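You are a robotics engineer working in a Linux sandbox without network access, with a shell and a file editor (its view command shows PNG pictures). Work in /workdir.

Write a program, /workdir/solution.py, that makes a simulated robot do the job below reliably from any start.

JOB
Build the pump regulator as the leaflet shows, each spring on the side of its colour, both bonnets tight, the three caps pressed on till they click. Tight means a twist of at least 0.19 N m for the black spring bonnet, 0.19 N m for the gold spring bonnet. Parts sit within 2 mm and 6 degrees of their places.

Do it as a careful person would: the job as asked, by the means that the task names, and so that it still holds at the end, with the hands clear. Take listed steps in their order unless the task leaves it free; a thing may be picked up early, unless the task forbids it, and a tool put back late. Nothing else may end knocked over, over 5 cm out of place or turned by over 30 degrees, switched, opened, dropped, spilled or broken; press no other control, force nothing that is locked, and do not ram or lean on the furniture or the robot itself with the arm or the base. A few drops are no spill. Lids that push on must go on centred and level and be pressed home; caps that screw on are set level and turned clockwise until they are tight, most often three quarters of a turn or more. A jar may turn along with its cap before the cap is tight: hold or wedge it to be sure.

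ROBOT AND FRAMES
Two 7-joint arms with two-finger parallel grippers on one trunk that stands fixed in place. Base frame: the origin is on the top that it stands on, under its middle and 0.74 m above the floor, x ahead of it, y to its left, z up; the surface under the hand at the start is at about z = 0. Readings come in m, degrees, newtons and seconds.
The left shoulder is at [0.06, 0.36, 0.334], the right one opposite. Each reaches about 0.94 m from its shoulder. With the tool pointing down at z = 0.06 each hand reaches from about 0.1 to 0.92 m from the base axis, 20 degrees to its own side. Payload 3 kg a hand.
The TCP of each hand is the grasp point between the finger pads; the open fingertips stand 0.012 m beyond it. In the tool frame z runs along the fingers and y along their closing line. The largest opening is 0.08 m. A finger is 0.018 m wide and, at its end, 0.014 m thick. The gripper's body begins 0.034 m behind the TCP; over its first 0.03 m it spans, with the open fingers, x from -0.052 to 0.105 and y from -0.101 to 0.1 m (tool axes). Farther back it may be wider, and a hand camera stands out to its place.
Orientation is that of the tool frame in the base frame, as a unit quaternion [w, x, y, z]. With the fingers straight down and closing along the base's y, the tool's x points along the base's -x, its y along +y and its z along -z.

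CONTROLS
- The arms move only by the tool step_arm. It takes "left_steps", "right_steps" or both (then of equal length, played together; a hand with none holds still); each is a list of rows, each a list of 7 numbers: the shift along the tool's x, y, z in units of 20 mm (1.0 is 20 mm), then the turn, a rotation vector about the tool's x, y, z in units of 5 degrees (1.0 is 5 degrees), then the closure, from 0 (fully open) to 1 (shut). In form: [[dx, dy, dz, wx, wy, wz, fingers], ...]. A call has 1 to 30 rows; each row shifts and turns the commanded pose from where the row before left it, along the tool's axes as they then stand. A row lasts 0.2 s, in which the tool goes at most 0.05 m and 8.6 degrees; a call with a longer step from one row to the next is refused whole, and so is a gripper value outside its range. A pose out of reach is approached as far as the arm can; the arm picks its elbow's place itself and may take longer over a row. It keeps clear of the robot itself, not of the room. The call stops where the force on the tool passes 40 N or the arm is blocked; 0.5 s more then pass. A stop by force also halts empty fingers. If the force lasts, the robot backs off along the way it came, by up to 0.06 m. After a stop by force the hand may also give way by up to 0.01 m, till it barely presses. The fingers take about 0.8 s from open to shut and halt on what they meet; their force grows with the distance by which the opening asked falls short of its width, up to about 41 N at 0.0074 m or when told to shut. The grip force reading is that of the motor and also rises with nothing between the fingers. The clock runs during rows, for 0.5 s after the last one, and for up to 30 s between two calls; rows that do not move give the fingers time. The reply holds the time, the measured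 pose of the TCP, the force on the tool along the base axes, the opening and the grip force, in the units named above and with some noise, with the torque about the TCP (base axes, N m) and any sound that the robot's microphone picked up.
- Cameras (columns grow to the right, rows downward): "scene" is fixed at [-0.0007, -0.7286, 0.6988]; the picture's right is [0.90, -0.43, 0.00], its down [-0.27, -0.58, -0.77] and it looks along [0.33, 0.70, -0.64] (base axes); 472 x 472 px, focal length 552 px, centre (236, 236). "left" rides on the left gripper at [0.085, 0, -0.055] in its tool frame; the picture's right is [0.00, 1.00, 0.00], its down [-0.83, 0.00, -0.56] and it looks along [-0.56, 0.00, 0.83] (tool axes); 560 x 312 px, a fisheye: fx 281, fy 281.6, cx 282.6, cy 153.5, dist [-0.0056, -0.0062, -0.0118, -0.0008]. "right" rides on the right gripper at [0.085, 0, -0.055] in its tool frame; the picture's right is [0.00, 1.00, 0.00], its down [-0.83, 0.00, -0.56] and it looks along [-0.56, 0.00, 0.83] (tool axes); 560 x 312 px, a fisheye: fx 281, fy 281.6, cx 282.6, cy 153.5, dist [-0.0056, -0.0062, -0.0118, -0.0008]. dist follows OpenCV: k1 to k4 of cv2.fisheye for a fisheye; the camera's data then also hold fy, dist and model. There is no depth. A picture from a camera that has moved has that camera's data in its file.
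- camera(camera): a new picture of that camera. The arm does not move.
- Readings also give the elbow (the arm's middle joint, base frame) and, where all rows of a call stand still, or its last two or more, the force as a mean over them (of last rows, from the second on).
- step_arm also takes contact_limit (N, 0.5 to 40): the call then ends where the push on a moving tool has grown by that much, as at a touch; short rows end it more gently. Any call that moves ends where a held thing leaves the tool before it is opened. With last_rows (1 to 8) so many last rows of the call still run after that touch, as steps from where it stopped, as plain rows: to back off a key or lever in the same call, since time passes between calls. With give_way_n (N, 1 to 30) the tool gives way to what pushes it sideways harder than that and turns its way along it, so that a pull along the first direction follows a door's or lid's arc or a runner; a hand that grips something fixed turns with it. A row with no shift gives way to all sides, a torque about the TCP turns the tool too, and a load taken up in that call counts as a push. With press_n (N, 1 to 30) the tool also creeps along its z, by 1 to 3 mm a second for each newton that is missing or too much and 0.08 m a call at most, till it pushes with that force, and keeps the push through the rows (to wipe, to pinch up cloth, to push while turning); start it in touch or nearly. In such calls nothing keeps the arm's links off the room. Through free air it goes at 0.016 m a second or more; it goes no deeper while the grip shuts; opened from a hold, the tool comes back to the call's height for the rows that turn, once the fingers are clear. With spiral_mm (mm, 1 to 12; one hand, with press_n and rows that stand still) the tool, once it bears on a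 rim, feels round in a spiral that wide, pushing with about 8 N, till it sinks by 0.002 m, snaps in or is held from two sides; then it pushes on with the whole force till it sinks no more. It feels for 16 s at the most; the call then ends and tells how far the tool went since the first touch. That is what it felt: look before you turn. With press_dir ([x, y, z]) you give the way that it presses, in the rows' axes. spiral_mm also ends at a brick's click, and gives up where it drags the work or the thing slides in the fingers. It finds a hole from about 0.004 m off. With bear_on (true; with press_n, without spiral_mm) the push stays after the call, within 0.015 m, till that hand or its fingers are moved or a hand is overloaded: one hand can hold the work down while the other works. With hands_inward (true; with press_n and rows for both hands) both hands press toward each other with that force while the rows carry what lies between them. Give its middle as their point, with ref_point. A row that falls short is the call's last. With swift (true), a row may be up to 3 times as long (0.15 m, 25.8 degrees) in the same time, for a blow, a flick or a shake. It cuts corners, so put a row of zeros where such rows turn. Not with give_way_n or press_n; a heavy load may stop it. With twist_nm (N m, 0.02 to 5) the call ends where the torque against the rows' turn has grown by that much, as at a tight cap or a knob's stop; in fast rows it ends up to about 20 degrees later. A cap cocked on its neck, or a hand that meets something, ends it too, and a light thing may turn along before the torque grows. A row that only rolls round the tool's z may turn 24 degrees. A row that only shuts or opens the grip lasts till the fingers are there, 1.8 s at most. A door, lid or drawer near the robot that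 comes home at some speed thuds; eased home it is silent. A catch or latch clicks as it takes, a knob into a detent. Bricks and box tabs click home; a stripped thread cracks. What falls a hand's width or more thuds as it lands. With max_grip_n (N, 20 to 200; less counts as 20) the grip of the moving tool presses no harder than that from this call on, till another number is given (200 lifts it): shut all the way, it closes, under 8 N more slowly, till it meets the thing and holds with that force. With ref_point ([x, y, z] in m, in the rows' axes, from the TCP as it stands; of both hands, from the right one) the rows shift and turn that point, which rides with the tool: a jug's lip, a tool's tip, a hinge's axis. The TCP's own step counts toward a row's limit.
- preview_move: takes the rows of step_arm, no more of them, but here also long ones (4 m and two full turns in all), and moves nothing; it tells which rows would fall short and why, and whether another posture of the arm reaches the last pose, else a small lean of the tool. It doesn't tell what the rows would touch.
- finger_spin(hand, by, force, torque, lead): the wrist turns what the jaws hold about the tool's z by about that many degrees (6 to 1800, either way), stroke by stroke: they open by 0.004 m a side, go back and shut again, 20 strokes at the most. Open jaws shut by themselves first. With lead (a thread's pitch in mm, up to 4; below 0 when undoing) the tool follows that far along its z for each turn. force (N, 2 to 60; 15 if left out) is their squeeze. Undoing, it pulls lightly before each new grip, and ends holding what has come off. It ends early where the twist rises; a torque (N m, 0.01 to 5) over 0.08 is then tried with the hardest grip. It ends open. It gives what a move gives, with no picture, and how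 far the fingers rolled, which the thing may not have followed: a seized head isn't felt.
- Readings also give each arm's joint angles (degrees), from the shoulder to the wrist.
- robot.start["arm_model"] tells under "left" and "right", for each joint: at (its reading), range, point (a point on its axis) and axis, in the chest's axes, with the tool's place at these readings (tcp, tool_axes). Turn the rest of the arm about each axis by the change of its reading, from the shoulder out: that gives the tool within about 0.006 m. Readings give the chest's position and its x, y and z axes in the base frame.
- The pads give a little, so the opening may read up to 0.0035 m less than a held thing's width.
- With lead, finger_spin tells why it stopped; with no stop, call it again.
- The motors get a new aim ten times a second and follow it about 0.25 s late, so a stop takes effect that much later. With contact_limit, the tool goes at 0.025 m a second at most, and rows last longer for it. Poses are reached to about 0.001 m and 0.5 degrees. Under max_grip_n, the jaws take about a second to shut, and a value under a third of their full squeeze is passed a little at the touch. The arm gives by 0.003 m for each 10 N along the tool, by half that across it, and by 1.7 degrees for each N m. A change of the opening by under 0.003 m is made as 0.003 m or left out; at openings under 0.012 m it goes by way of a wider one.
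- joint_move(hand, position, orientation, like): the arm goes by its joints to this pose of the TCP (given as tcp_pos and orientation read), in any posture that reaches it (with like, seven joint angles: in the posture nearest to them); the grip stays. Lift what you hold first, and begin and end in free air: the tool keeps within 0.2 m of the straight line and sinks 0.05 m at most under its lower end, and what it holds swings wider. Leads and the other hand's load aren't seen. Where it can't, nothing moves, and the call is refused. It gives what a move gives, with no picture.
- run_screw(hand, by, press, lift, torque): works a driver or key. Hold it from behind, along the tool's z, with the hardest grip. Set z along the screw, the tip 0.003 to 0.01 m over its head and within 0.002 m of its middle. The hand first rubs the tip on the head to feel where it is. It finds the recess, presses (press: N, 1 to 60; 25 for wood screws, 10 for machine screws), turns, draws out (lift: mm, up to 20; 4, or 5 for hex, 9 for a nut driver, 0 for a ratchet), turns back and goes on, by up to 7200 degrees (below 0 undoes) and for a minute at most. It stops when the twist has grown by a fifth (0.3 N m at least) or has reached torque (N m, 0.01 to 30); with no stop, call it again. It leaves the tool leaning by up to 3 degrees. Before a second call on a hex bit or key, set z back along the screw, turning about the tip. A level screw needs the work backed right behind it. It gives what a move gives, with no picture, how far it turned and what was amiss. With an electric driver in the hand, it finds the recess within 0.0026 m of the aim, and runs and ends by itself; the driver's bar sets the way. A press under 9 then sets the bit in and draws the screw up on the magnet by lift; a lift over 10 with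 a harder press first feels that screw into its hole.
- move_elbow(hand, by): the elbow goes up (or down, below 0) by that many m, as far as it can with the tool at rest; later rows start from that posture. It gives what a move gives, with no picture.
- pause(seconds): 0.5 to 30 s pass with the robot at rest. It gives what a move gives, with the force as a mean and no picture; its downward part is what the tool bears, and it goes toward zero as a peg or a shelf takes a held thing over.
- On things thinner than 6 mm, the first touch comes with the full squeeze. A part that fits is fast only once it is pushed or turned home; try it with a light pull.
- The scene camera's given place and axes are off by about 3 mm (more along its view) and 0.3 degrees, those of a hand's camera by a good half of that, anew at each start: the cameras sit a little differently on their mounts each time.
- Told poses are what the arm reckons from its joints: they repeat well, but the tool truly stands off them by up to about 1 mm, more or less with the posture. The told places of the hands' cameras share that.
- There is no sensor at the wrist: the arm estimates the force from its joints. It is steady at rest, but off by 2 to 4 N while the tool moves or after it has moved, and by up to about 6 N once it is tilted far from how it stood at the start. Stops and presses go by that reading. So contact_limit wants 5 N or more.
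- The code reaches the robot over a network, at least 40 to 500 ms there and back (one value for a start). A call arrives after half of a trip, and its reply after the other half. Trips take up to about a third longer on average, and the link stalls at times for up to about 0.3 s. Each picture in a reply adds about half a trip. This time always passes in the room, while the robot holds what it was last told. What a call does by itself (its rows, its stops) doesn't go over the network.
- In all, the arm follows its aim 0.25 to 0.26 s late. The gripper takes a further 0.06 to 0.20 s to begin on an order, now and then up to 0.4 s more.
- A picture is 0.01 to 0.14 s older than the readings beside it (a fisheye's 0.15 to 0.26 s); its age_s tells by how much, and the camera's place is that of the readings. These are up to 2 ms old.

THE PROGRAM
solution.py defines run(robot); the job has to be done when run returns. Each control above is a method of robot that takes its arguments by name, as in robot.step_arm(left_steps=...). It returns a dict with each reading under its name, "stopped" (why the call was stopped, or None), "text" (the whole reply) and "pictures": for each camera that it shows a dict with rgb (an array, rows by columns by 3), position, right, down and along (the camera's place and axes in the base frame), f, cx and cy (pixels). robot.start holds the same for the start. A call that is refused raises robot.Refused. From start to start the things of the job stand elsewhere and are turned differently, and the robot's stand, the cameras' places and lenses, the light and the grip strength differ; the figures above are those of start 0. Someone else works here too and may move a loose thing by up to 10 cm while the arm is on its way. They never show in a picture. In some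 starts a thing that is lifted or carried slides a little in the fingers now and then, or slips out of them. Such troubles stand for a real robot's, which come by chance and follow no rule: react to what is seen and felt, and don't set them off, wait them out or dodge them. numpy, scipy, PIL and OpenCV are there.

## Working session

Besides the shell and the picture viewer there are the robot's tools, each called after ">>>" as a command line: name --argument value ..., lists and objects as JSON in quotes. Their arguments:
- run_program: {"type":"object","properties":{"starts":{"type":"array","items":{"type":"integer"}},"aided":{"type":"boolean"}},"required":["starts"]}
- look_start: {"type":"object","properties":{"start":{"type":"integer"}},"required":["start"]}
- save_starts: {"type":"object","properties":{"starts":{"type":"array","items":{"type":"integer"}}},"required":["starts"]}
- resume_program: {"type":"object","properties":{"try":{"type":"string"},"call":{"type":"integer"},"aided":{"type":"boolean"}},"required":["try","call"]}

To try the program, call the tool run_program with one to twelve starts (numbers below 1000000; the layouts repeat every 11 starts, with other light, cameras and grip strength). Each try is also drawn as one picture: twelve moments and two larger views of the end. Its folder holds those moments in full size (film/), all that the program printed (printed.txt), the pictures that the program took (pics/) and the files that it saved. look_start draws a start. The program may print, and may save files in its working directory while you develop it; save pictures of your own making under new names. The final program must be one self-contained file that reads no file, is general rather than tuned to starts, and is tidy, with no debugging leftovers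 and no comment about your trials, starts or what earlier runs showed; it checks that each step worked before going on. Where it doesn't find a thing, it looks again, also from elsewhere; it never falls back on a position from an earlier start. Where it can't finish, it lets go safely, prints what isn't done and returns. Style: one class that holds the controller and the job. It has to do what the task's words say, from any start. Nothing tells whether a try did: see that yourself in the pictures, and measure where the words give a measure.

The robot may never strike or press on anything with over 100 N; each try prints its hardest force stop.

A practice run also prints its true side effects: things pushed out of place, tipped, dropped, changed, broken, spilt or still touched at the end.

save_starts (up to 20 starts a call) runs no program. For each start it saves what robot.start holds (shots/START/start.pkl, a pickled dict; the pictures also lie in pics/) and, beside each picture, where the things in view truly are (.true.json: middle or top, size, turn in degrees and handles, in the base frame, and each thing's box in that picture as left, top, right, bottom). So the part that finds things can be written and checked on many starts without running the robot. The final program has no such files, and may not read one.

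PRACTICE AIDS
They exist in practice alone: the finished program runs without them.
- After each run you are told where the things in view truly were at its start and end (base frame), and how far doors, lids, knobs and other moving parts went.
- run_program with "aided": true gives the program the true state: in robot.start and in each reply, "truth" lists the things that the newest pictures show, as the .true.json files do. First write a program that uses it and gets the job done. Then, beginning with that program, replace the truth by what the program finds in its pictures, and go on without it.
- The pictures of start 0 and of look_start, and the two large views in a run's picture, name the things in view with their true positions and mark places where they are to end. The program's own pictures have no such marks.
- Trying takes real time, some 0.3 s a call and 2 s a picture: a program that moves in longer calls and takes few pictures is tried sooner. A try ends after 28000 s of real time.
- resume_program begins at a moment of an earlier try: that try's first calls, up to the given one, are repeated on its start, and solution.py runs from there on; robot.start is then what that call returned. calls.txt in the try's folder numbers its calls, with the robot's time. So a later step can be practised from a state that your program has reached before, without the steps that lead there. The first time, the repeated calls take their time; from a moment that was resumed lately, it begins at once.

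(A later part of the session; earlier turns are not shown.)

>>> run_program --starts '[14,15,16,17,18,19,20,21,22,23,24]' --aided true

```text
start 14: the program ran to its end; ended at 43 s after 23 calls; force stops 0; side effects: none; picture: runs/009_start14/film.png
truly, at the start (base frame, m): pressure spool middle [0.259, -0.068, 0.033], turned -85.0 degrees; spring seat middle [0.228, 0.122, 0.008], turned -83.0 degrees; red regulator spring middle [0.41, -0.045, 0.018], turned 111.0 degrees; spring guide middle [0.323, -0.289, 0.011], turned 54.0 degrees; flow spool middle [0.296, 0.258, 0.027], turned 115.0 degrees; spring seat middle [0.202, -0.202, 0.008], turned -116.0 degrees; green regulator spring middle [0.176, 0.069, 0.018], turned -104.0 degrees; spring guide middle [0.478, 0.278, 0.011], turned 43.0 degrees; damping jet middle [0.155, 0.019, 0.009], turned -60.0 degrees; black spring bonnet middle [0.401, -0.235, 0.017], turned -135.0 degrees; red tamper cap middle [0.368, 0.312, 0.009], turned 65.0 degrees; gold spring bonnet middle [0.094, 0.179, 0.019], turned -101.0 degrees; green tamper cap middle [0.195, -0.09, 0.009], turned 111.0 degrees; jet cap middle [0.118, 0.008, 0.012], turned 10.0 degrees; regulator leaflet middle [0.56, 0.029, 0.133], turned -91.0 degrees
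truly, at the end (base frame, m): pressure spool middle [0.259, -0.068, 0.033], turned -85.0 degrees; spring seat middle [0.228, 0.122, 0.008], turned -83.0 degrees; red regulator spring middle [0.41, -0.045, 0.018], turned 111.0 degrees; spring guide middle [0.323, -0.289, 0.011], turned 54.0 degrees; flow spool middle [0.296, 0.258, 0.027], turned 115.0 degrees; spring seat middle [0.202, -0.202, 0.008], turned -116.0 degrees; green regulator spring middle [0.176, 0.069, 0.018], turned -104.0 degrees; spring guide middle [0.478, 0.278, 0.011], turned 43.0 degrees; damping jet middle [0.155, 0.019, 0.009], turned -60.0 degrees; black spring bonnet middle [0.401, -0.235, 0.017], turned -135.0 degrees; red tamper cap middle [0.368, 0.312, 0.009], turned 65.0 degrees; gold spring bonnet middle [0.094, 0.179, 0.019], turned -101.0 degrees; green tamper cap middle [0.195, -0.09, 0.009], turned 111.0 degrees; jet cap middle [0.118, 0.008, 0.012], turned 10.0 degrees; right spool carrier middle [0.23, 0.37, 0.009], turned -90.0 degrees; valve coil middle [0.364, -0.76, 0.022], turned -90.0 degrees

start 15: the program ran to its end; ended at 38 s after 23 calls; force stops 0; side effects: none; picture: runs/009_start15/film.png
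truly, at the start (base frame, m): pressure spool middle [0.203, -0.002, 0.033], turned -90.0 degrees; spring seat middle [0.303, 0.368, 0.008], turned 18.0 degrees; red regulator spring middle [0.146, 0.07, 0.018], turned 13.0 degrees; spring guide middle [0.268, 0.166, 0.011], turned 136.0 degrees; flow spool middle [0.237, 0.241, 0.027], turned -42.0 degrees; spring seat middle [0.428, -0.083, 0.008], turned -8.0 degrees; green regulator spring middle [0.192, 0.132, 0.018], turned 108.0 degrees; spring guide middle [0.363, 0.429, 0.011], turned 151.0 degrees; damping jet middle [0.227, -0.154, 0.009], turned 170.0 degrees; black spring bonnet middle [0.34, -0.022, 0.017], turned -7.0 degrees; red tamper cap middle [0.307, 0.252, 0.009], turned -89.0 degrees; gold spring bonnet middle [0.158, 0.222, 0.019], turned 137.0 degrees; green tamper cap middle [0.212, 0.082, 0.009], turned -112.0 degrees; jet cap middle [0.139, -0.071, 0.012], turned 41.0 degrees; regulator leaflet middle [0.567, 0.161, 0.133], turned -90.0 degrees; right spool carrier middle [0.23, 0.37, 0.009], turned -90.0 degrees
truly, at the end (base frame, m): pressure spool middle [0.203, -0.002, 0.033], turned -90.0 degrees; spring seat middle [0.303, 0.368, 0.008], turned 18.0 degrees; red regulator spring middle [0.146, 0.07, 0.018], turned 13.0 degrees; spring guide middle [0.268, 0.166, 0.011], turned 136.0 degrees; flow spool middle [0.237, 0.241, 0.027], turned -42.0 degrees; spring seat middle [0.428, -0.083, 0.008], turned -8.0 degrees; green regulator spring middle [0.192, 0.132, 0.018], turned 108.0 degrees; spring guide middle [0.363, 0.429, 0.011], turned 151.0 degrees; damping jet middle [0.227, -0.154, 0.009], turned 170.0 degrees; black spring bonnet middle [0.34, -0.022, 0.017], turned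 -7.0 degrees; red tamper cap middle [0.307, 0.252, 0.009], turned -89.0 degrees; gold spring bonnet middle [0.158, 0.222, 0.019], turned 137.0 degrees; green tamper cap middle [0.212, 0.082, 0.009], turned -112.0 degrees; jet cap middle [0.139, -0.071, 0.012], turned 41.0 degrees; valve coil middle [0.364, -0.76, 0.022], turned -90.0 degrees

start 16: the program ran to its end; ended at 43 s after 23 calls; force stops 0; side effects: none; picture: runs/009_start16/film.png
truly, at the start (base frame, m): spring seat middle [0.212, 0.038, 0.008], turned 122.0 degrees; red regulator spring middle [0.208, 0.094, 0.018], turned -122.0 degrees; spring guide middle [0.246, -0.24, 0.011], turned -9.0 degrees; flow spool middle [0.434, 0.412, 0.027], turned -11.0 degrees; spring guide middle [0.129, 0.032, 0.011], turned 46.0 degrees; black spring bonnet middle [0.446, -0.382, 0.017], turned 49.0 degrees; red tamper cap middle [0.377, 0.358, 0.009], turned -30.0 degrees; gold spring bonnet middle [0.363, 0.21, 0.019], turned -112.0 degrees; green tamper cap middle [0.319, -0.093, 0.009], turned -54.0 degrees; jet cap middle [0.389, 0.004, 0.012], turned -16.0 degrees; regulator leaflet middle [0.568, 0.018, 0.133], turned -89.0 degrees
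truly, at the end (base frame, m): pressure spool middle [0.098, -0.094, 0.033], turned -92.0 degrees; spring seat middle [0.212, 0.038, 0.008], turned 122.0 degrees; red regulator spring middle [0.208, 0.094, 0.018], turned -122.0 degrees; spring guide middle [0.246, -0.24, 0.011], turned -9.0 degrees; flow spool middle [0.434, 0.412, 0.027], turned -11.0 degrees; spring seat middle [0.02, -0.116, 0.008], turned -58.0 degrees; spring guide middle [0.129, 0.032, 0.011], turned 46.0 degrees; black spring bonnet middle [0.446, -0.382, 0.017], turned 49.0 degrees; red tamper cap middle [0.377, 0.358, 0.009], turned -30.0 degrees; gold spring bonnet middle [0.363, 0.21, 0.019], turned -112.0 degrees; green tamper cap middle [0.319, -0.093, 0.009], turned -54.0 degrees; jet cap middle [0.389, 0.004, 0.012], turned -16.0 degrees; right spool carrier middle [0.23, 0.27, 0.009], turned -90.0 degrees; valve coil middle [0.364, -0.86, 0.022], turned -90.0 degrees; valve coil middle [0.364, -0.935, 0.022], turned -90.0 degrees

start 17: the program ran to its end; ended at 39 s after 23 calls; force stops 0; side effects: none; picture: runs/009_start17/film.png
truly, at the start (base frame, m): pressure spool middle [0.245, -0.032, 0.033], turned -94.0 degrees; spring seat middle [0.245, 0.04, 0.008], turned 128.0 degrees; red regulator spring middle [0.473, -0.225, 0.018], turned -39.0 degrees; spring guide middle [0.296, -0.159, 0.011], turned -157.0 degrees; flow spool middle [0.222, 0.106, 0.027], turned -44.0 degrees; spring seat middle [0.186, -0.046, 0.008], turned -168.0 degrees; green regulator spring middle [0.426, 0.322, 0.018], turned 107.0 degrees; spring guide middle [0.291, 0.502, 0.011], turned -124.0 degrees; damping jet middle [0.241, 0.15, 0.009], turned 180.0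 degrees; black spring bonnet middle [0.338, -0.091, 0.017], turned 161.0 degrees; red tamper cap middle [0.407, 0.48, 0.009], turned -161.0 degrees; gold spring bonnet middle [0.4, 0.098, 0.019], turned 67.0 degrees; green tamper cap middle [0.106, 0.007, 0.009], turned 166.0 degrees; jet cap middle [0.206, -0.247, 0.012], turned 58.0 degrees; regulator leaflet middle [0.571, 0.184, 0.133], turned -91.0 degrees; right spool carrier middle [0.23, 0.37, 0.009], turned -90.0 degrees
truly, at the end (base frame, m): pressure spool middle [0.245, -0.032, 0.033], turned -94.0 degrees; spring seat middle [0.245, 0.04, 0.008], turned 128.0 degrees; red regulator spring middle [0.473, -0.225, 0.018], turned -39.0 degrees; spring guide middle [0.296, -0.159, 0.011], turned -157.0 degrees; flow spool middle [0.222, 0.106, 0.027], turned -44.0 degrees; spring seat middle [0.186, -0.046, 0.008], turned -168.0 degrees; green regulator spring middle [0.426, 0.322, 0.018], turned 107.0 degrees; spring guide middle [0.291, 0.502, 0.011], turned -124.0 degrees; damping jet middle [0.241, 0.15, 0.009], turned 180.0 degrees; black spring bonnet middle [0.338, -0.091, 0.017], turned 161.0 degrees; red tamper cap middle [0.407, 0.48, 0.009], turned -161.0 degrees; gold spring bonnet middle [0.4, 0.098, 0.019], turned 67.0 degrees; green tamper cap middle [0.106, 0.007, 0.009], turned 166.0 degrees; jet cap middle [0.206, -0.247, 0.012], turned 58.0 degrees; valve coil middle [0.364, -0.76, 0.022], turned -90.0 degrees

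start 18: the program ran to its end; ended at 47 s after 23 calls; force stops 0; side effects: none; picture: runs/009_start18/film.png
truly, at the start (base frame, m): pressure spool middle [0.209, -0.016, 0.033], turned -86.0 degrees; spring seat middle [0.419, 0.396, 0.008], turned -8.0 degrees; red regulator spring middle [0.428, 0.023, 0.018], turned 9.0 degrees; spring guide middle [0.312, -0.173, 0.011], turned 123.0 degrees; flow spool middle [0.383, 0.268, 0.027], turned 20.0 degrees; spring seat middle [0.242, 0.085, 0.008], turned -138.0 degrees; green regulator spring middle [0.261, 0.174, 0.018], turned 70.0 degrees; spring guide middle [0.183, 0.05, 0.011], turned -18.0 degrees; damping jet middle [0.315, 0.008, 0.009], turned 29.0 degrees; black spring bonnet middle [0.133, -0.067, 0.017], turned 66.0 degrees; red tamper cap middle [0.401, 0.345, 0.009], turned 13.0 degrees; green tamper cap middle [0.411, 0.154, 0.009], turned 113.0 degrees; regulator leaflet middle [0.574, 0.056, 0.133], turned -88.0 degrees; right spool carrier middle [0.23, 0.37, 0.009], turned -90.0 degrees
truly, at the end (base frame, m): pressure spool middle [0.209, -0.016, 0.033], turned -86.0 degrees; spring seat middle [0.419, 0.396, 0.008], turned -8.0 degrees; red regulator spring middle [0.428, 0.023, 0.018], turned 9.0 degrees; spring guide middle [0.312, -0.173, 0.011], turned 123.0 degrees; flow spool middle [0.383, 0.268, 0.027], turned 20.0 degrees; spring seat middle [0.242, 0.085, 0.008], turned -138.0 degrees; green regulator spring middle [0.261, 0.174, 0.018], turned 70.0 degrees; spring guide middle [0.183, 0.05, 0.011], turned -18.0 degrees; damping jet middle [0.315, 0.008, 0.009], turned 29.0 degrees; black spring bonnet middle [0.133, -0.067, 0.017], turned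 66.0 degrees; red tamper cap middle [0.401, 0.345, 0.009], turned 13.0 degrees; gold spring bonnet middle [0.087, 0.155, 0.019], turned 158.0 degrees; green tamper cap middle [0.411, 0.154, 0.009], turned 113.0 degrees; jet cap middle [0.146, 0.433, 0.012], turned 106.0 degrees; valve coil middle [0.364, -0.76, 0.022], turned -90.0 degrees

start 19: the program ran to its end; ended at 43 s after 23 calls; force stops 0; side effects: none; picture: runs/009_start19/film.png
truly, at the start (base frame, m): pressure spool middle [0.225, -0.211, 0.033], turned -83.0 degrees; spring seat middle [0.376, 0.257, 0.008], turned 117.0 degrees; red regulator spring middle [0.345, -0.161, 0.018], turned 70.0 degrees; spring guide middle [0.357, -0.355, 0.011], turned 172.0 degrees; flow spool middle [0.316, 0.276, 0.027], turned -5.0 degrees; spring seat middle [0.399, 0.053, 0.008], turned 66.0 degrees; green regulator spring middle [0.335, 0.159, 0.018], turned 35.0 degrees; spring guide middle [0.168, 0.147, 0.011], turned 124.0 degrees; damping jet middle [0.209, 0.107, 0.009], turned -105.0 degrees; black spring bonnet middle [0.399, 0.134, 0.017], turned -104.0 degrees; red tamper cap middle [0.229, 0.147, 0.009], turned -116.0 degrees; gold spring bonnet middle [0.237, 0.007, 0.019], turned -105.0 degrees; green tamper cap middle [0.376, -0.245, 0.009], turned -94.0 degrees; jet cap middle [0.171, -0.02, 0.012], turned 14.0 degrees; regulator leaflet middle [0.567, 0.135, 0.133], turned -94.0 degrees
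truly, at the end (base frame, m): pressure spool middle [0.225, -0.211, 0.033], turned -83.0 degrees; spring seat middle [0.376, 0.257, 0.008], turned 117.0 degrees; red regulator spring middle [0.345, -0.161, 0.018], turned 70.0 degrees; spring guide middle [0.357, -0.355, 0.011], turned 172.0 degrees; flow spool middle [0.316, 0.276, 0.027], turned -5.0 degrees; spring seat middle [0.399, 0.053, 0.008], turned 66.0 degrees; green regulator spring middle [0.335, 0.159, 0.018], turned 35.0 degrees; spring guide middle [0.168, 0.147, 0.011], turned 124.0 degrees; damping jet middle [0.209, 0.107, 0.009], turned -105.0 degrees; black spring bonnet middle [0.399, 0.134, 0.017], turned -104.0 degrees; red tamper cap middle [0.229, 0.147, 0.009], turned -116.0 degrees; gold spring bonnet middle [0.237, 0.007, 0.019], turned -105.0 degrees; green tamper cap middle [0.376, -0.245, 0.009], turned -94.0 degrees; jet cap middle [0.171, -0.02, 0.012], turned 14.0 degrees; right spool carrier middle [0.23, 0.27, 0.009], turned -90.0 degrees; regulator leaflet middle [0.567, 0.135, 0.133], turned -94.0 degrees

start 20: the program ran to its end; ended at 42 s after 23 calls; force stops 0; side effects: none; picture: runs/009_start20/film.png
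truly, at the start (base frame, m): pressure spool middle [0.173, -0.227, 0.033], turned -76.0 degrees; red regulator spring middle [0.159, -0.062, 0.018], turned -148.0 degrees; spring guide middle [0.13, -0.151, 0.011], turned 72.0 degrees; flow spool middle [0.379, 0.071, 0.027], turned 73.0 degrees; spring seat middle [0.277, -0.261, 0.008], turned 24.0 degrees; green regulator spring middle [0.252, 0.025, 0.018], turned 27.0 degrees; spring guide middle [0.309, 0.058, 0.011], turned -119.0 degrees; damping jet middle [0.379, -0.05, 0.009], turned -115.0 degrees; black spring bonnet middle [0.452, -0.343, 0.017], turned 59.0 degrees; gold spring bonnet middle [0.424, 0.233, 0.019], turned 97.0 degrees; green tamper cap middle [0.113, -0.081, 0.009], turned 158.0 degrees; jet cap middle [0.421, 0.029, 0.012], turned -164.0 degrees; regulator leaflet middle [0.574, -0.039, 0.133], turned -88.0 degrees
truly, at the end (base frame, m): pressure spool middle [0.173, -0.227, 0.033], turned -76.0 degrees; spring seat middle [0.114, 0.199, 0.008], turned -68.0 degrees; red regulator spring middle [0.159, -0.062, 0.018], turned -148.0 degrees; spring guide middle [0.13, -0.151, 0.011], turned 72.0 degrees; flow spool middle [0.379, 0.071, 0.027], turned 73.0 degrees; spring seat middle [0.277, -0.261, 0.008], turned 24.0 degrees; green regulator spring middle [0.252, 0.025, 0.018], turned 27.0 degrees; spring guide middle [0.309, 0.058, 0.011], turned -119.0 degrees; damping jet middle [0.379, -0.05, 0.009], turned -115.0 degrees; black spring bonnet middle [0.452, -0.343, 0.017], turned 59.0 degrees; red tamper cap middle [0.161, 0.177, 0.009], turned 148.0 degrees; gold spring bonnet middle [0.424, 0.233, 0.019], turned 97.0 degrees; green tamper cap middle [0.113, -0.081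, 0.009], turned 158.0 degrees; jet cap middle [0.421, 0.029, 0.012], turned -164.0 degrees; right spool carrier middle [0.23, 0.17, 0.009], turned -90.0 degrees; valve coil middle [0.364, -0.96, 0.022], turned -90.0 degrees

start 21: the program ran to its end; ended at 43 s after 23 calls; force stops 0; side effects: none; picture: runs/009_start21/film.png
truly, at the start (base frame, m): pressure spool middle [0.249, 0.015, 0.033], turned -104.0 degrees; spring seat middle [0.121, 0.085, 0.008], turned -143.0 degrees; red regulator spring middle [0.335, -0.071, 0.018], turned -73.0 degrees; spring guide middle [0.192, 0.12, 0.011], turned -51.0 degrees; flow spool middle [0.296, 0.329, 0.027], turned 151.0 degrees; spring seat middle [0.344, -0.357, 0.008], turned 9.0 degrees; green regulator spring middle [0.279, 0.476, 0.018], turned -141.0 degrees; spring guide middle [0.38, 0.091, 0.011], turned 5.0 degrees; damping jet middle [0.15, 0.236, 0.009], turned -158.0 degrees; black spring bonnet middle [0.39, -0.034, 0.017], turned -83.0 degrees; red tamper cap middle [0.11, 0.207, 0.009], turned -79.0 degrees; gold spring bonnet middle [0.358, 0.425, 0.019], turned 152.0 degrees; green tamper cap middle [0.375, -0.163, 0.009], turned 2.0 degrees; jet cap middle [0.394, 0.222, 0.012], turned -16.0 degrees; regulator leaflet middle [0.577, 0.132, 0.133], turned -91.0 degrees; right spool carrier middle [0.23, 0.32, 0.009], turned -90.0 degrees
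truly, at the end (base frame, m): pressure spool middle [0.249, 0.015, 0.033], turned -104.0 degrees; spring seat middle [0.121, 0.085, 0.008], turned -143.0 degrees; red regulator spring middle [0.335, -0.071, 0.018], turned -73.0 degrees; spring guide middle [0.192, 0.12, 0.011], turned -51.0 degrees; flow spool middle [0.296, 0.329, 0.027], turned 151.0 degrees; spring seat middle [0.344, -0.357, 0.008], turned 9.0 degrees; green regulator spring middle [0.279, 0.476, 0.018], turned -141.0 degrees; spring guide middle [0.38, 0.091, 0.011], turned 5.0 degrees; damping jet middle [0.15, 0.236, 0.009], turned -158.0 degrees; black spring bonnet middle [0.39, -0.034, 0.017], turned -83.0 degrees; red tamper cap middle [0.11, 0.207, 0.009], turned -79.0 degrees; gold spring bonnet middle [0.358, 0.425, 0.019], turned 152.0 degrees; green tamper cap middle [0.375, -0.163, 0.009], turned 2.0 degrees; jet cap middle [0.394, 0.222, 0.012], turned -16.0 degrees

start 22: the program ran to its end; ended at 44 s after 23 calls; force stops 0; side effects: none; picture: runs/009_start22/film.png
truly, at the start (base frame, m): pressure spool middle [0.358, -0.251, 0.033], turned -116.0 degrees; spring seat middle [0.068, -0.114, 0.008], turned -164.0 degrees; red regulator spring middle [0.407, -0.116, 0.018], turned -119.0 degrees; spring guide middle [0.38, -0.009, 0.011], turned 116.0 degrees; flow spool middle [0.124, 0.191, 0.027], turned -9.0 degrees; spring seat middle [0.384, -0.433, 0.008], turned -42.0 degrees; green regulator spring middle [0.345, 0.261, 0.018], turned -58.0 degrees; spring guide middle [0.511, 0.268, 0.011], turned -91.0 degrees; damping jet middle [0.087, -0.01, 0.009], turned 144.0 degrees; black spring bonnet middle [0.281, -0.265, 0.018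], turned -162.0 degrees; red tamper cap middle [0.283, 0.082, 0.009], turned 28.0 degrees; gold spring bonnet middle [0.208, 0.021, 0.019], turned 168.0 degrees; green tamper cap middle [0.257, -0.073, 0.009], turned -119.0 degrees; jet cap middle [0.304, 0.132, 0.012], turned 30.0 degrees; regulator leaflet middle [0.578, -0.131, 0.133], turned -92.0 degrees; left spool carrier middle [0.336, -0.295, 0.009], turned -116.0 degrees
truly, at the end (base frame, m): pressure spool middle [0.358, -0.251, 0.033], turned -116.0 degrees; spring seat middle [0.068, -0.114, 0.008], turned -164.0 degrees; red regulator spring middle [0.407, -0.116, 0.018], turned -119.0 degrees; spring guide middle [0.38, -0.009, 0.011], turned 116.0 degrees; flow spool middle [0.124, 0.191, 0.027], turned -9.0 degrees; spring seat middle [0.384, -0.433, 0.008], turned -42.0 degrees; green regulator spring middle [0.345, 0.261, 0.018], turned -58.0 degrees; spring guide middle [0.511, 0.268, 0.011], turned -91.0 degrees; damping jet middle [0.087, -0.01, 0.009], turned 144.0 degrees; black spring bonnet middle [0.281, -0.265, 0.018], turned -162.0 degrees; red tamper cap middle [0.283, 0.082, 0.009], turned 28.0 degrees; gold spring bonnet middle [0.208, 0.021, 0.019], turned 168.0 degrees; green tamper cap middle [0.257, -0.073, 0.009], turned -119.0 degrees; jet cap middle [0.304, 0.132, 0.012], turned 30.0 degrees; right spool carrier middle [0.23, 0.17, 0.009], turned -90.0 degrees; valve coil middle [0.364, -0.96, 0.022], turned -90.0 degrees

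start 23: the program ran to its end; ended at 40 s after 23 calls; force stops 0; side effects: none; picture: runs/009_start23/film.png
truly, at the start (base frame, m): pressure spool middle [0.254, -0.275, 0.033], turned -102.0 degrees; spring seat middle [0.089, 0.244, 0.008], turned 95.0 degrees; red regulator spring middle [0.09, -0.102, 0.018], turned -136.0 degrees; spring guide middle [0.137, -0.095, 0.011], turned -70.0 degrees; flow spool middle [0.385, -0.065, 0.027], turned 112.0 degrees; spring seat middle [0.371, -0.368, 0.008], turned 28.0 degrees; green regulator spring middle [0.311, 0.34, 0.018], turned -76.0 degrees; spring guide middle [0.249, -0.165, 0.011], turned -31.0 degrees; damping jet middle [0.222, -0.125, 0.009], turned -103.0 degrees; black spring bonnet middle [0.485, -0.312, 0.017], turned -33.0 degrees; red tamper cap middle [0.093, 0.165, 0.009], turned 47.0 degrees; gold spring bonnet middle [0.245, -0.017, 0.019], turned 78.0 degrees; green tamper cap middle [0.102, -0.209, 0.009], turned 111.0 degrees; jet cap middle [0.165, 0.067, 0.012], turned -22.0 degrees; regulator leaflet middle [0.534, -0.001, 0.133], turned -92.0 degrees; left spool carrier middle [0.243, -0.324, 0.009], turned -102.0 degrees
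truly, at the end (base frame, m): pressure spool middle [0.254, -0.275, 0.033], turned -102.0 degrees; spring seat middle [0.089, 0.244, 0.008], turned 95.0 degrees; red regulator spring middle [0.09, -0.102, 0.018], turned -136.0 degrees; spring guide middle [0.137, -0.095, 0.011], turned -70.0 degrees; flow spool middle [0.385, -0.065, 0.027], turned 112.0 degrees; spring seat middle [0.371, -0.368, 0.008], turned 28.0 degrees; green regulator spring middle [0.311, 0.34, 0.018], turned -76.0 degrees; spring guide middle [0.249, -0.165, 0.011], turned -31.0 degrees; damping jet middle [0.222, -0.125, 0.009], turned -103.0 degrees; black spring bonnet middle [0.485, -0.312, 0.017], turned -33.0 degrees; red tamper cap middle [0.093, 0.165, 0.009], turned 47.0 degrees; gold spring bonnet middle [0.245, -0.017, 0.019], turned 78.0 degrees; green tamper cap middle [0.102, -0.209, 0.009], turned 111.0 degrees; jet cap middle [0.165, 0.067, 0.012], turned -22.0 degrees; right spool carrier middle [0.23, 0.17, 0.009], turned -90.0 degrees; valve coil middle [0.364, -0.96, 0.022], turned -90.0 degrees

start 24: the program ran to its end; ended at 41 s after 23 calls; force stops 0; side effects: none; picture: runs/009_start24/film.png
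truly, at the start (base frame, m): pressure spool middle [0.23, -0.06, 0.033], turned -90.0 degrees; spring seat middle [0.088, 0.141, 0.008], turned 130.0 degrees; red regulator spring middle [0.285, -0.187, 0.018], turned -39.0 degrees; spring guide middle [0.424, -0.199, 0.011], turned 77.0 degrees; flow spool middle [0.084, 0.208, 0.027], turned -162.0 degrees; spring seat middle [0.205, 0.194, 0.008], turned -112.0 degrees; green regulator spring middle [0.198, 0.535, 0.018], turned 116.0 degrees; spring guide middle [0.382, 0.195, 0.011], turned 126.0 degrees; damping jet middle [0.263, 0.042, 0.009], turned 145.0 degrees; black spring bonnet middle [0.328, -0.052, 0.017], turned -137.0 degrees; red tamper cap middle [0.023, 0.205, 0.009], turned 101.0 degrees; gold spring bonnet middle [0.411, 0.423, 0.019], turned -17.0 degrees; green tamper cap middle [0.256, 0.193, 0.009], turned 107.0 degrees; jet cap middle [0.133, 0.244, 0.012], turned -94.0 degrees; regulator leaflet middle [0.564, 0.136, 0.133], turned -92.0 degrees; right spool carrier middle [0.23, 0.37, 0.009], turned -90.0 degrees
truly, at the end (base frame, m): pressure spool middle [0.23, -0.06, 0.033], turned -90.0 degrees; spring seat middle [0.088, 0.141, 0.008], turned 130.0 degrees; red regulator spring middle [0.285, -0.187, 0.018], turned -39.0 degrees; spring guide middle [0.424, -0.199, 0.011], turned 77.0 degrees; flow spool middle [0.084, 0.208, 0.027], turned -162.0 degrees; spring seat middle [0.205, 0.194, 0.008], turned -112.0 degrees; green regulator spring middle [0.198, 0.535, 0.018], turned 116.0 degrees; spring guide middle [0.382, 0.195, 0.011], turned 126.0 degrees; damping jet middle [0.263, 0.042, 0.009], turned 145.0 degrees; black spring bonnet middle [0.328, -0.052, 0.017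], turned -137.0 degrees; red tamper cap middle [0.023, 0.205, 0.009], turned 101.0 degrees; gold spring bonnet middle [0.411, 0.423, 0.019], turned -17.0 degrees; green tamper cap middle [0.256, 0.193, 0.009], turned 107.0 degrees; jet cap middle [0.133, 0.244, 0.012], turned -94.0 degrees; valve coil middle [0.363, -0.76, 0.022], turned -90.0 degrees; left spool carrier middle [0.23, -0.11, 0.009], turned -90.0 degrees
```

```bash
cd /workdir; ls -la . dev runs; cat dev/base.py dev/kin.py dev/cam.py dev/mont.py; cat solution.py
```

```text
.:
total 32
drwxr-xr-x  7 agent agent 4096 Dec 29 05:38 .
drwxr-xr-x 22 root  root  4096 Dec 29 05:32 ..
drwxr-xr-x  2 agent agent 4096 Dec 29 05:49 dev
drwxr-xr-x  2 agent agent 4096 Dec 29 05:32 pics
drwxr-xr-x 23 agent agent 4096 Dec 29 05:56 runs
drwxr-xr-x 13 agent agent 4096 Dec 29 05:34 shots
-rw-r--r--  1 agent agent 3640 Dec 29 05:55 solution.py
drwxr-xr-x  3 agent agent 4096 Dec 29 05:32 start0

dev:
total 24
drwxr-xr-x 2 agent agent 4096 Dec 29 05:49 .
drwxr-xr-x 7 agent agent 4096 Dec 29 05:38 ..
-rw-r--r-- 1 agent agent 1842 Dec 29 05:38 base.py
-rw-r--r-- 1 agent agent 1963 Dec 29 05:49 cam.py
-rw-r--r-- 1 agent agent 1538 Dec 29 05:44 kin.py
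-rw-r--r-- 1 agent agent  675 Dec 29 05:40 mont.py

runs:
total 92
drwxr-xr-x 23 agent agent 4096 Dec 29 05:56 .
drwxr-xr-x  7 agent agent 4096 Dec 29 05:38 ..
drwxr-xr-x  3 agent agent 4096 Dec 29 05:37 002_start9
drwxr-xr-x  4 agent agent 4096 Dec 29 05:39 003_start9
drwxr-xr-x  4 agent agent 4096 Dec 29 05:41 004_start9
drwxr-xr-x  4 agent agent 4096 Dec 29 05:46 005_start2
drwxr-xr-x  4 agent agent 4096 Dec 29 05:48 006_start10
drwxr-xr-x  4 agent agent 4096 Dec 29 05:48 006_start4
drwxr-xr-x  4 agent agent 4096 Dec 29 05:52 007_start4
drwxr-xr-x  4 agent agent 4096 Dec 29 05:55 008_start11
drwxr-xr-x  4 agent agent 4096 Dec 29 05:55 008_start12
drwxr-xr-x  4 agent agent 4096 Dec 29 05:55 008_start13
drwxr-xr-x  4 agent agent 4096 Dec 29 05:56 009_start14
drwxr-xr-x  4 agent agent 4096 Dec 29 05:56 009_start15
drwxr-xr-x  4 agent agent 4096 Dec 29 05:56 009_start16
drwxr-xr-x  4 agent agent 4096 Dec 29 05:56 009_start17
drwxr-xr-x  4 agent agent 4096 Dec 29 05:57 009_start18
drwxr-xr-x  4 agent agent 4096 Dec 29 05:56 009_start19
drwxr-xr-x  4 agent agent 4096 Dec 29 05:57 009_start20
drwxr-xr-x  4 agent agent 4096 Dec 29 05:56 009_start21
drwxr-xr-x  4 agent agent 4096 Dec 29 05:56 009_start22
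drwxr-xr-x  4 agent agent 4096 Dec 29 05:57 009_start23
drwxr-xr-x  4 agent agent 4096 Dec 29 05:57 009_start24
import time
import numpy as np
from scipy.spatial.transform import Rotation as Rot
np.set_printoptions(precision=4, suppress=True)
DOWN = np.diag([-1.0, 1.0, -1.0])
def rz(d): return Rot.from_euler('z', d, degrees=True).as_matrix()
def ry(d): return Rot.from_euler('y', d, degrees=True).as_matrix()
def rx(d): return Rot.from_euler('x', d, degrees=True).as_matrix()
class B:
    def __init__(s, robot):
        s.r = robot; s.last = robot.start
        s.g = {h: float(np.clip(1 - s.last[h+'_grip_width']/0.08, 0, 1)) for h in ('left', 'right')}
    def pose(s, h):
        q = s.last[h+'_orientation']
        return np.array(s.last[h+'_tcp_pos']), Rot.from_quat([q[1], q[2], q[3], q[0]]).as_matrix()
    def rows(s, h, p1, R1, step=0.04, turn=8.0, g=None):
        p0, R0 = s.pose(h)
        w = Rot.from_matrix(R0.T @ R1).as_rotvec()
        n = max(1, int(np.ceil(max(np.linalg.norm(p1-p0)/step, np.degrees(np.linalg.norm(w))/turn))))
        out = []
        for i in range(n):
            R = R0 @ Rot.from_rotvec(w*i/n).as_matrix()
            out.append(list(R.T @ (p1-p0)/n/0.02) + list(np.degrees(w)/n/5) + [s.g[h] if g is None else g])
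        return [[float(v) for v in r] for r in out]
    def go(s, h, p1, R1=None, step=0.04, turn=8.0, g=None, **kw):
        if R1 is None: R1 = s.pose(h)[1]
        if g is not None: s.g[h] = g
        rows = s.rows(h, np.array(p1, float), R1, step, turn)
        for i in range(0, len(rows), 30):
            t = time.time()
            s.last = s.r.step_arm(**{h+'_steps': rows[i:i+30]}, **kw)
        p, R = s.pose(h)
        print('go', h, np.array(p1), 'err', (p-p1)*1000, round(np.degrees(Rot.from_matrix(R.T@R1).magnitude()), 2), 'F', s.last[h+'_contact_force'], 'w', s.last[h+'_grip_width'], s.last['stopped'], list(s.last.get('pictures', {})), 't', s.last['t'])
        return s.last
import numpy as np
from scipy.spatial.transform import Rotation as Rot
class Kin:
    def __init__(s, start, h):
        m = start['arm_model'][h]; c = np.array(start['chest position'])
        s.at = np.radians(m['at']); s.lim = np.radians(m['range'])
        s.pt = np.array(m['point']) + c; s.ax = np.array(m['axis']); s.ax /= np.linalg.norm(s.ax, axis=1)[:, None]
        s.tcp = np.array(m['tcp']) + c; s.R0 = Rot.from_matrix(np.array(m['tool_axes']).T).as_matrix()
    def fk(s, q):
        q = np.atleast_2d(q); n = len(q)
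        R = np.tile(np.eye(3), (n, 1, 1)); t = np.zeros((n, 3)); P = []; A = []
        for j in range(7):
            P.append(R @ s.pt[j] + t); A.append(R @ s.ax[j])
            Rj = Rot.from_rotvec(np.outer(q[:, j] - s.at[j], s.ax[j])).as_matrix()
            R = R @ Rj; t = P[-1] - R @ s.pt[j]
        return R @ s.tcp + t, R @ s.R0, np.stack(P, 1), np.stack(A, 1)
    def ik(s, p, R, q, it=80):
        q = np.atleast_2d(q).copy()
        for _ in range(it):
            tp, tR, P, A = s.fk(q)
            e = np.concatenate([p - tp, 0.3*Rot.from_matrix(R @ tR.transpose(0, 2, 1)).as_rotvec()], 1)
            J = np.concatenate([np.cross(A, tp[:, None] - P), 0.3*A], 2).transpose(0, 2, 1)
            dq = (J.transpose(0, 2, 1) @ np.linalg.solve(J @ J.transpose(0, 2, 1) + 1e-4*np.eye(6), e[..., None]))[..., 0]
            dq *= np.minimum(1, 0.3/(np.abs(dq).max(1, keepdims=True)+1e-9))
            q = np.clip(q + dq, s.lim[:, 0]+0.05, s.lim[:, 1]-0.05)
        return q, np.linalg.norm(e, axis=1)
import json, cv2, numpy as np
def load(path):
    p = json.load(open(path[:-4]+'.json'))
    for k in ('position','right','down','along','dist'):
        if k in p: p[k] = np.array(p[k], float)
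    p['rgb'] = cv2.imread(path)[..., ::-1].copy()
    return p
def project(pic, X):
    c = (X - pic['position']) @ np.stack([pic['right'], pic['down'], pic['along']], 1)
    if 'dist' not in pic: return c[..., :2]/c[..., 2:]*pic['f'] + [pic['cx'], pic['cy']]
    r = np.hypot(c[..., 0], c[..., 1]) + 1e-12
    t = np.arctan2(r, c[..., 2]); k = pic['dist']
    d = t*(1 + k[0]*t**2 + k[1]*t**4 + k[2]*t**6 + k[3]*t**8)/r
    return np.stack([c[..., 0]*d*pic['f'] + pic['cx'], c[..., 1]*d*pic['fy'] + pic['cy']], -1)
def plane(pic, o, u, v, ur, vr, ppm=10, grid=5):
    us = np.arange(ur[0], ur[1], 1/ppm); vs = np.arange(vr[1], vr[0], -1/ppm)
    X = np.array(o) + us[None, :, None]*np.array(u)/1000 + vs[:, None, None]*np.array(v)/1000
    m = project(pic, X).astype(np.float32)
    im = cv2.remap(pic['rgb'], m[..., 0], m[..., 1], cv2.INTER_CUBIC)[..., ::-1].copy()
    ov = im.copy()
    for a in range(int(np.ceil(ur[0]/grid))*grid, ur[1], grid):
        x = int(round((a-ur[0])*ppm)); cv2.line(ov, (x, 0), (x, im.shape[0]), (255, 255, 0), 1)
        if a % (2*grid) == 0: cv2.putText(im, str(a), (x+1, 12), 0, .4, (0, 0, 0), 1); cv2.putText(ov, str(a), (x+1, 12), 0, .4, (0, 0, 0), 1)
    for a in range(int(np.ceil(vr[0]/grid))*grid, vr[1], grid):
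        y = int(round((vr[1]-a)*ppm)); cv2.line(ov, (0, y), (im.shape[1], y), (255, 255, 0), 1)
        if a % (2*grid) == 0: cv2.putText(im, str(a), (1, y-1), 0, .4, (0, 0, 0), 1); cv2.putText(ov, str(a), (1, y-1), 0, .4, (0, 0, 0), 1)
    return cv2.addWeighted(im, .75, ov, .25, 0)
def side(pic, xy, ur=(-20, 20), vr=(-8, 60), ppm=10, z=0):
    d = np.array([xy[0], xy[1], 0]) - pic['position']; d[2] = 0; d /= np.linalg.norm(d)
    return plane(pic, [xy[0], xy[1], z], [d[1], -d[0], 0], [0, 0, 1], ur, vr, ppm)
import cv2,numpy as np,glob,sys,os
# usage: mont.py cols scale files...
cols=int(sys.argv[1]); sc=float(sys.argv[2]); fs=sys.argv[3:]
ims=[]
for f in fs:
    im=cv2.imread(f)
    if 'scene' not in f and 'pics' in f: im=cv2.rotate(im,cv2.ROTATE_180)
    im=cv2.resize(im,None,fx=sc,fy=sc,interpolation=cv2.INTER_CUBIC)
    cv2.putText(im,os.path.basename(f)[:-4],(4,16),0,0.55,(255,0,255),2)
    ims.append(im)
H=max(i.shape[0] for i in ims); W=max(i.shape[1] for i in ims)
rows=(len(ims)+cols-1)//cols
out=np.zeros((rows*H,cols*W,3),np.uint8)
for k,im in enumerate(ims):
    out[k//cols*H:k//cols*H+im.shape[0],k%cols*W:k%cols*W+im.shape[1]]=im
cv2.imwrite('/tmp/a.png',out)
import time
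import numpy as np
from scipy.spatial.transform import Rotation as Rot
np.set_printoptions(precision=4, suppress=True)
DOWN = np.diag([-1.0, 1.0, -1.0])
def rz(d): return Rot.from_euler('z', d, degrees=True).as_matrix()
def ry(d): return Rot.from_euler('y', d, degrees=True).as_matrix()
def rx(d): return Rot.from_euler('x', d, degrees=True).as_matrix()
class B:
    def __init__(s, robot):
        s.r = robot; s.last = robot.start
        s.g = {h: float(np.clip(1 - s.last[h+'_grip_width']/0.08, 0, 1)) for h in ('left', 'right')}
    def pose(s, h):
        q = s.last[h+'_orientation']
        return np.array(s.last[h+'_tcp_pos']), Rot.from_quat([q[1], q[2], q[3], q[0]]).as_matrix()
    def rows(s, h, p1, R1, step=0.04, turn=8.0, g=None):
        p0, R0 = s.pose(h)
        w = Rot.from_matrix(R0.T @ R1).as_rotvec()
        n = max(1, int(np.ceil(max(np.linalg.norm(p1-p0)/step, np.degrees(np.linalg.norm(w))/turn))))
        out = []
        for i in range(n):
            R = R0 @ Rot.from_rotvec(w*i/n).as_matrix()
            out.append(list(R.T @ (p1-p0)/n/0.02) + list(np.degrees(w)/n/5) + [s.g[h] if g is None else g])
        return [[float(v) for v in r] for r in out]
    def go(s, h, p1, R1=None, step=0.04, turn=8.0, g=None, **kw):
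        if R1 is None: R1 = s.pose(h)[1]
        if g is not None: s.g[h] = g
        rows = s.rows(h, np.array(p1, float), R1, step, turn)
        for i in range(0, len(rows), 30):
            t = time.time()
            s.last = s.r.step_arm(**{h+'_steps': rows[i:i+30]}, **kw)
        p, R = s.pose(h)
        print('go', h, np.array(p1), 'err', (p-p1)*1000, round(np.degrees(Rot.from_matrix(R.T@R1).magnitude()), 2), 'F', s.last[h+'_contact_force'], 'w', s.last[h+'_grip_width'], s.last['stopped'], list(s.last.get('pictures', {})), 't', s.last['t'])
        return s.last
import json
def run(robot):
    b = B(robot)
    T = {}
    def note(r):
        for t in r['truth']: T[(t['name'], tuple(t['centre']))] = t
    note(robot.start)
    def path(h, pts):
        rows = []
        p0, R0 = b.pose(h)
        for x, y, z, yaw in pts:
            p1, R1 = np.array([x, y, z]), rz(yaw) @ DOWN
            w = Rot.from_matrix(R0.T @ R1).as_rotvec()
            n = max(1, int(np.ceil(max(np.linalg.norm(p1-p0)/0.048, np.degrees(np.linalg.norm(w))/8.4))))
            for i in range(n):
                R = R0 @ Rot.from_rotvec(w*i/n).as_matrix()
                rows.append([float(v) for v in list(R.T @ (p1-p0)/n/0.02) + list(np.degrees(w)/n/5) + [0]])
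            p0, R0 = p1, R1
        for i in range(0, len(rows), 30):
            b.last = robot.step_arm(**{h+'_steps': rows[i:i+30]})
        if 0: print(h, pts[-1], (b.pose(h)[0]-p0)*1000, b.last[h+'_joint angles'], b.last['stopped'], b.last['t'])
    first = 'left' if abs(b.pose('left')[0][1]) > abs(b.pose('right')[0][1]) else 'right'
    order = [first, 'right' if first == 'left' else 'left']
    for h in order:
        s = 1 if h == 'left' else -1
        p = b.pose(h)[0]
        path(h, [(p[0], p[1], 0.36, 0), (0.45, s*0.45, 0.36, 0), (0.25, s*0.76, 0.38, 0)])
    ys = []
    for h in order:
        s = 1 if h == 'left' else -1
        for k, pts in enumerate(([(0.39, s*0.55, 0.3, 0), (0.39, s*0.42, 0.27, 0)], [(0.36, s*0.12, 0.27, 0)], [(0.26, s*0.1, 0.27, -s*90)], [(0.34, s*0.12, 0.27, -s*179)], [(0.40, s*0.42, 0.27, -s*179)])):
            path(h, pts); r = robot.camera(camera=h); note(r)
        path(h, [(0.4, s*0.55, 0.33, -s*90), (0.25, s*0.76, 0.38, 0)] ) if h == order[0] else None
        if h == order[0]: continue
    import cv2
    json.dump(list(T.values()), open('truth.json', 'w'))
```

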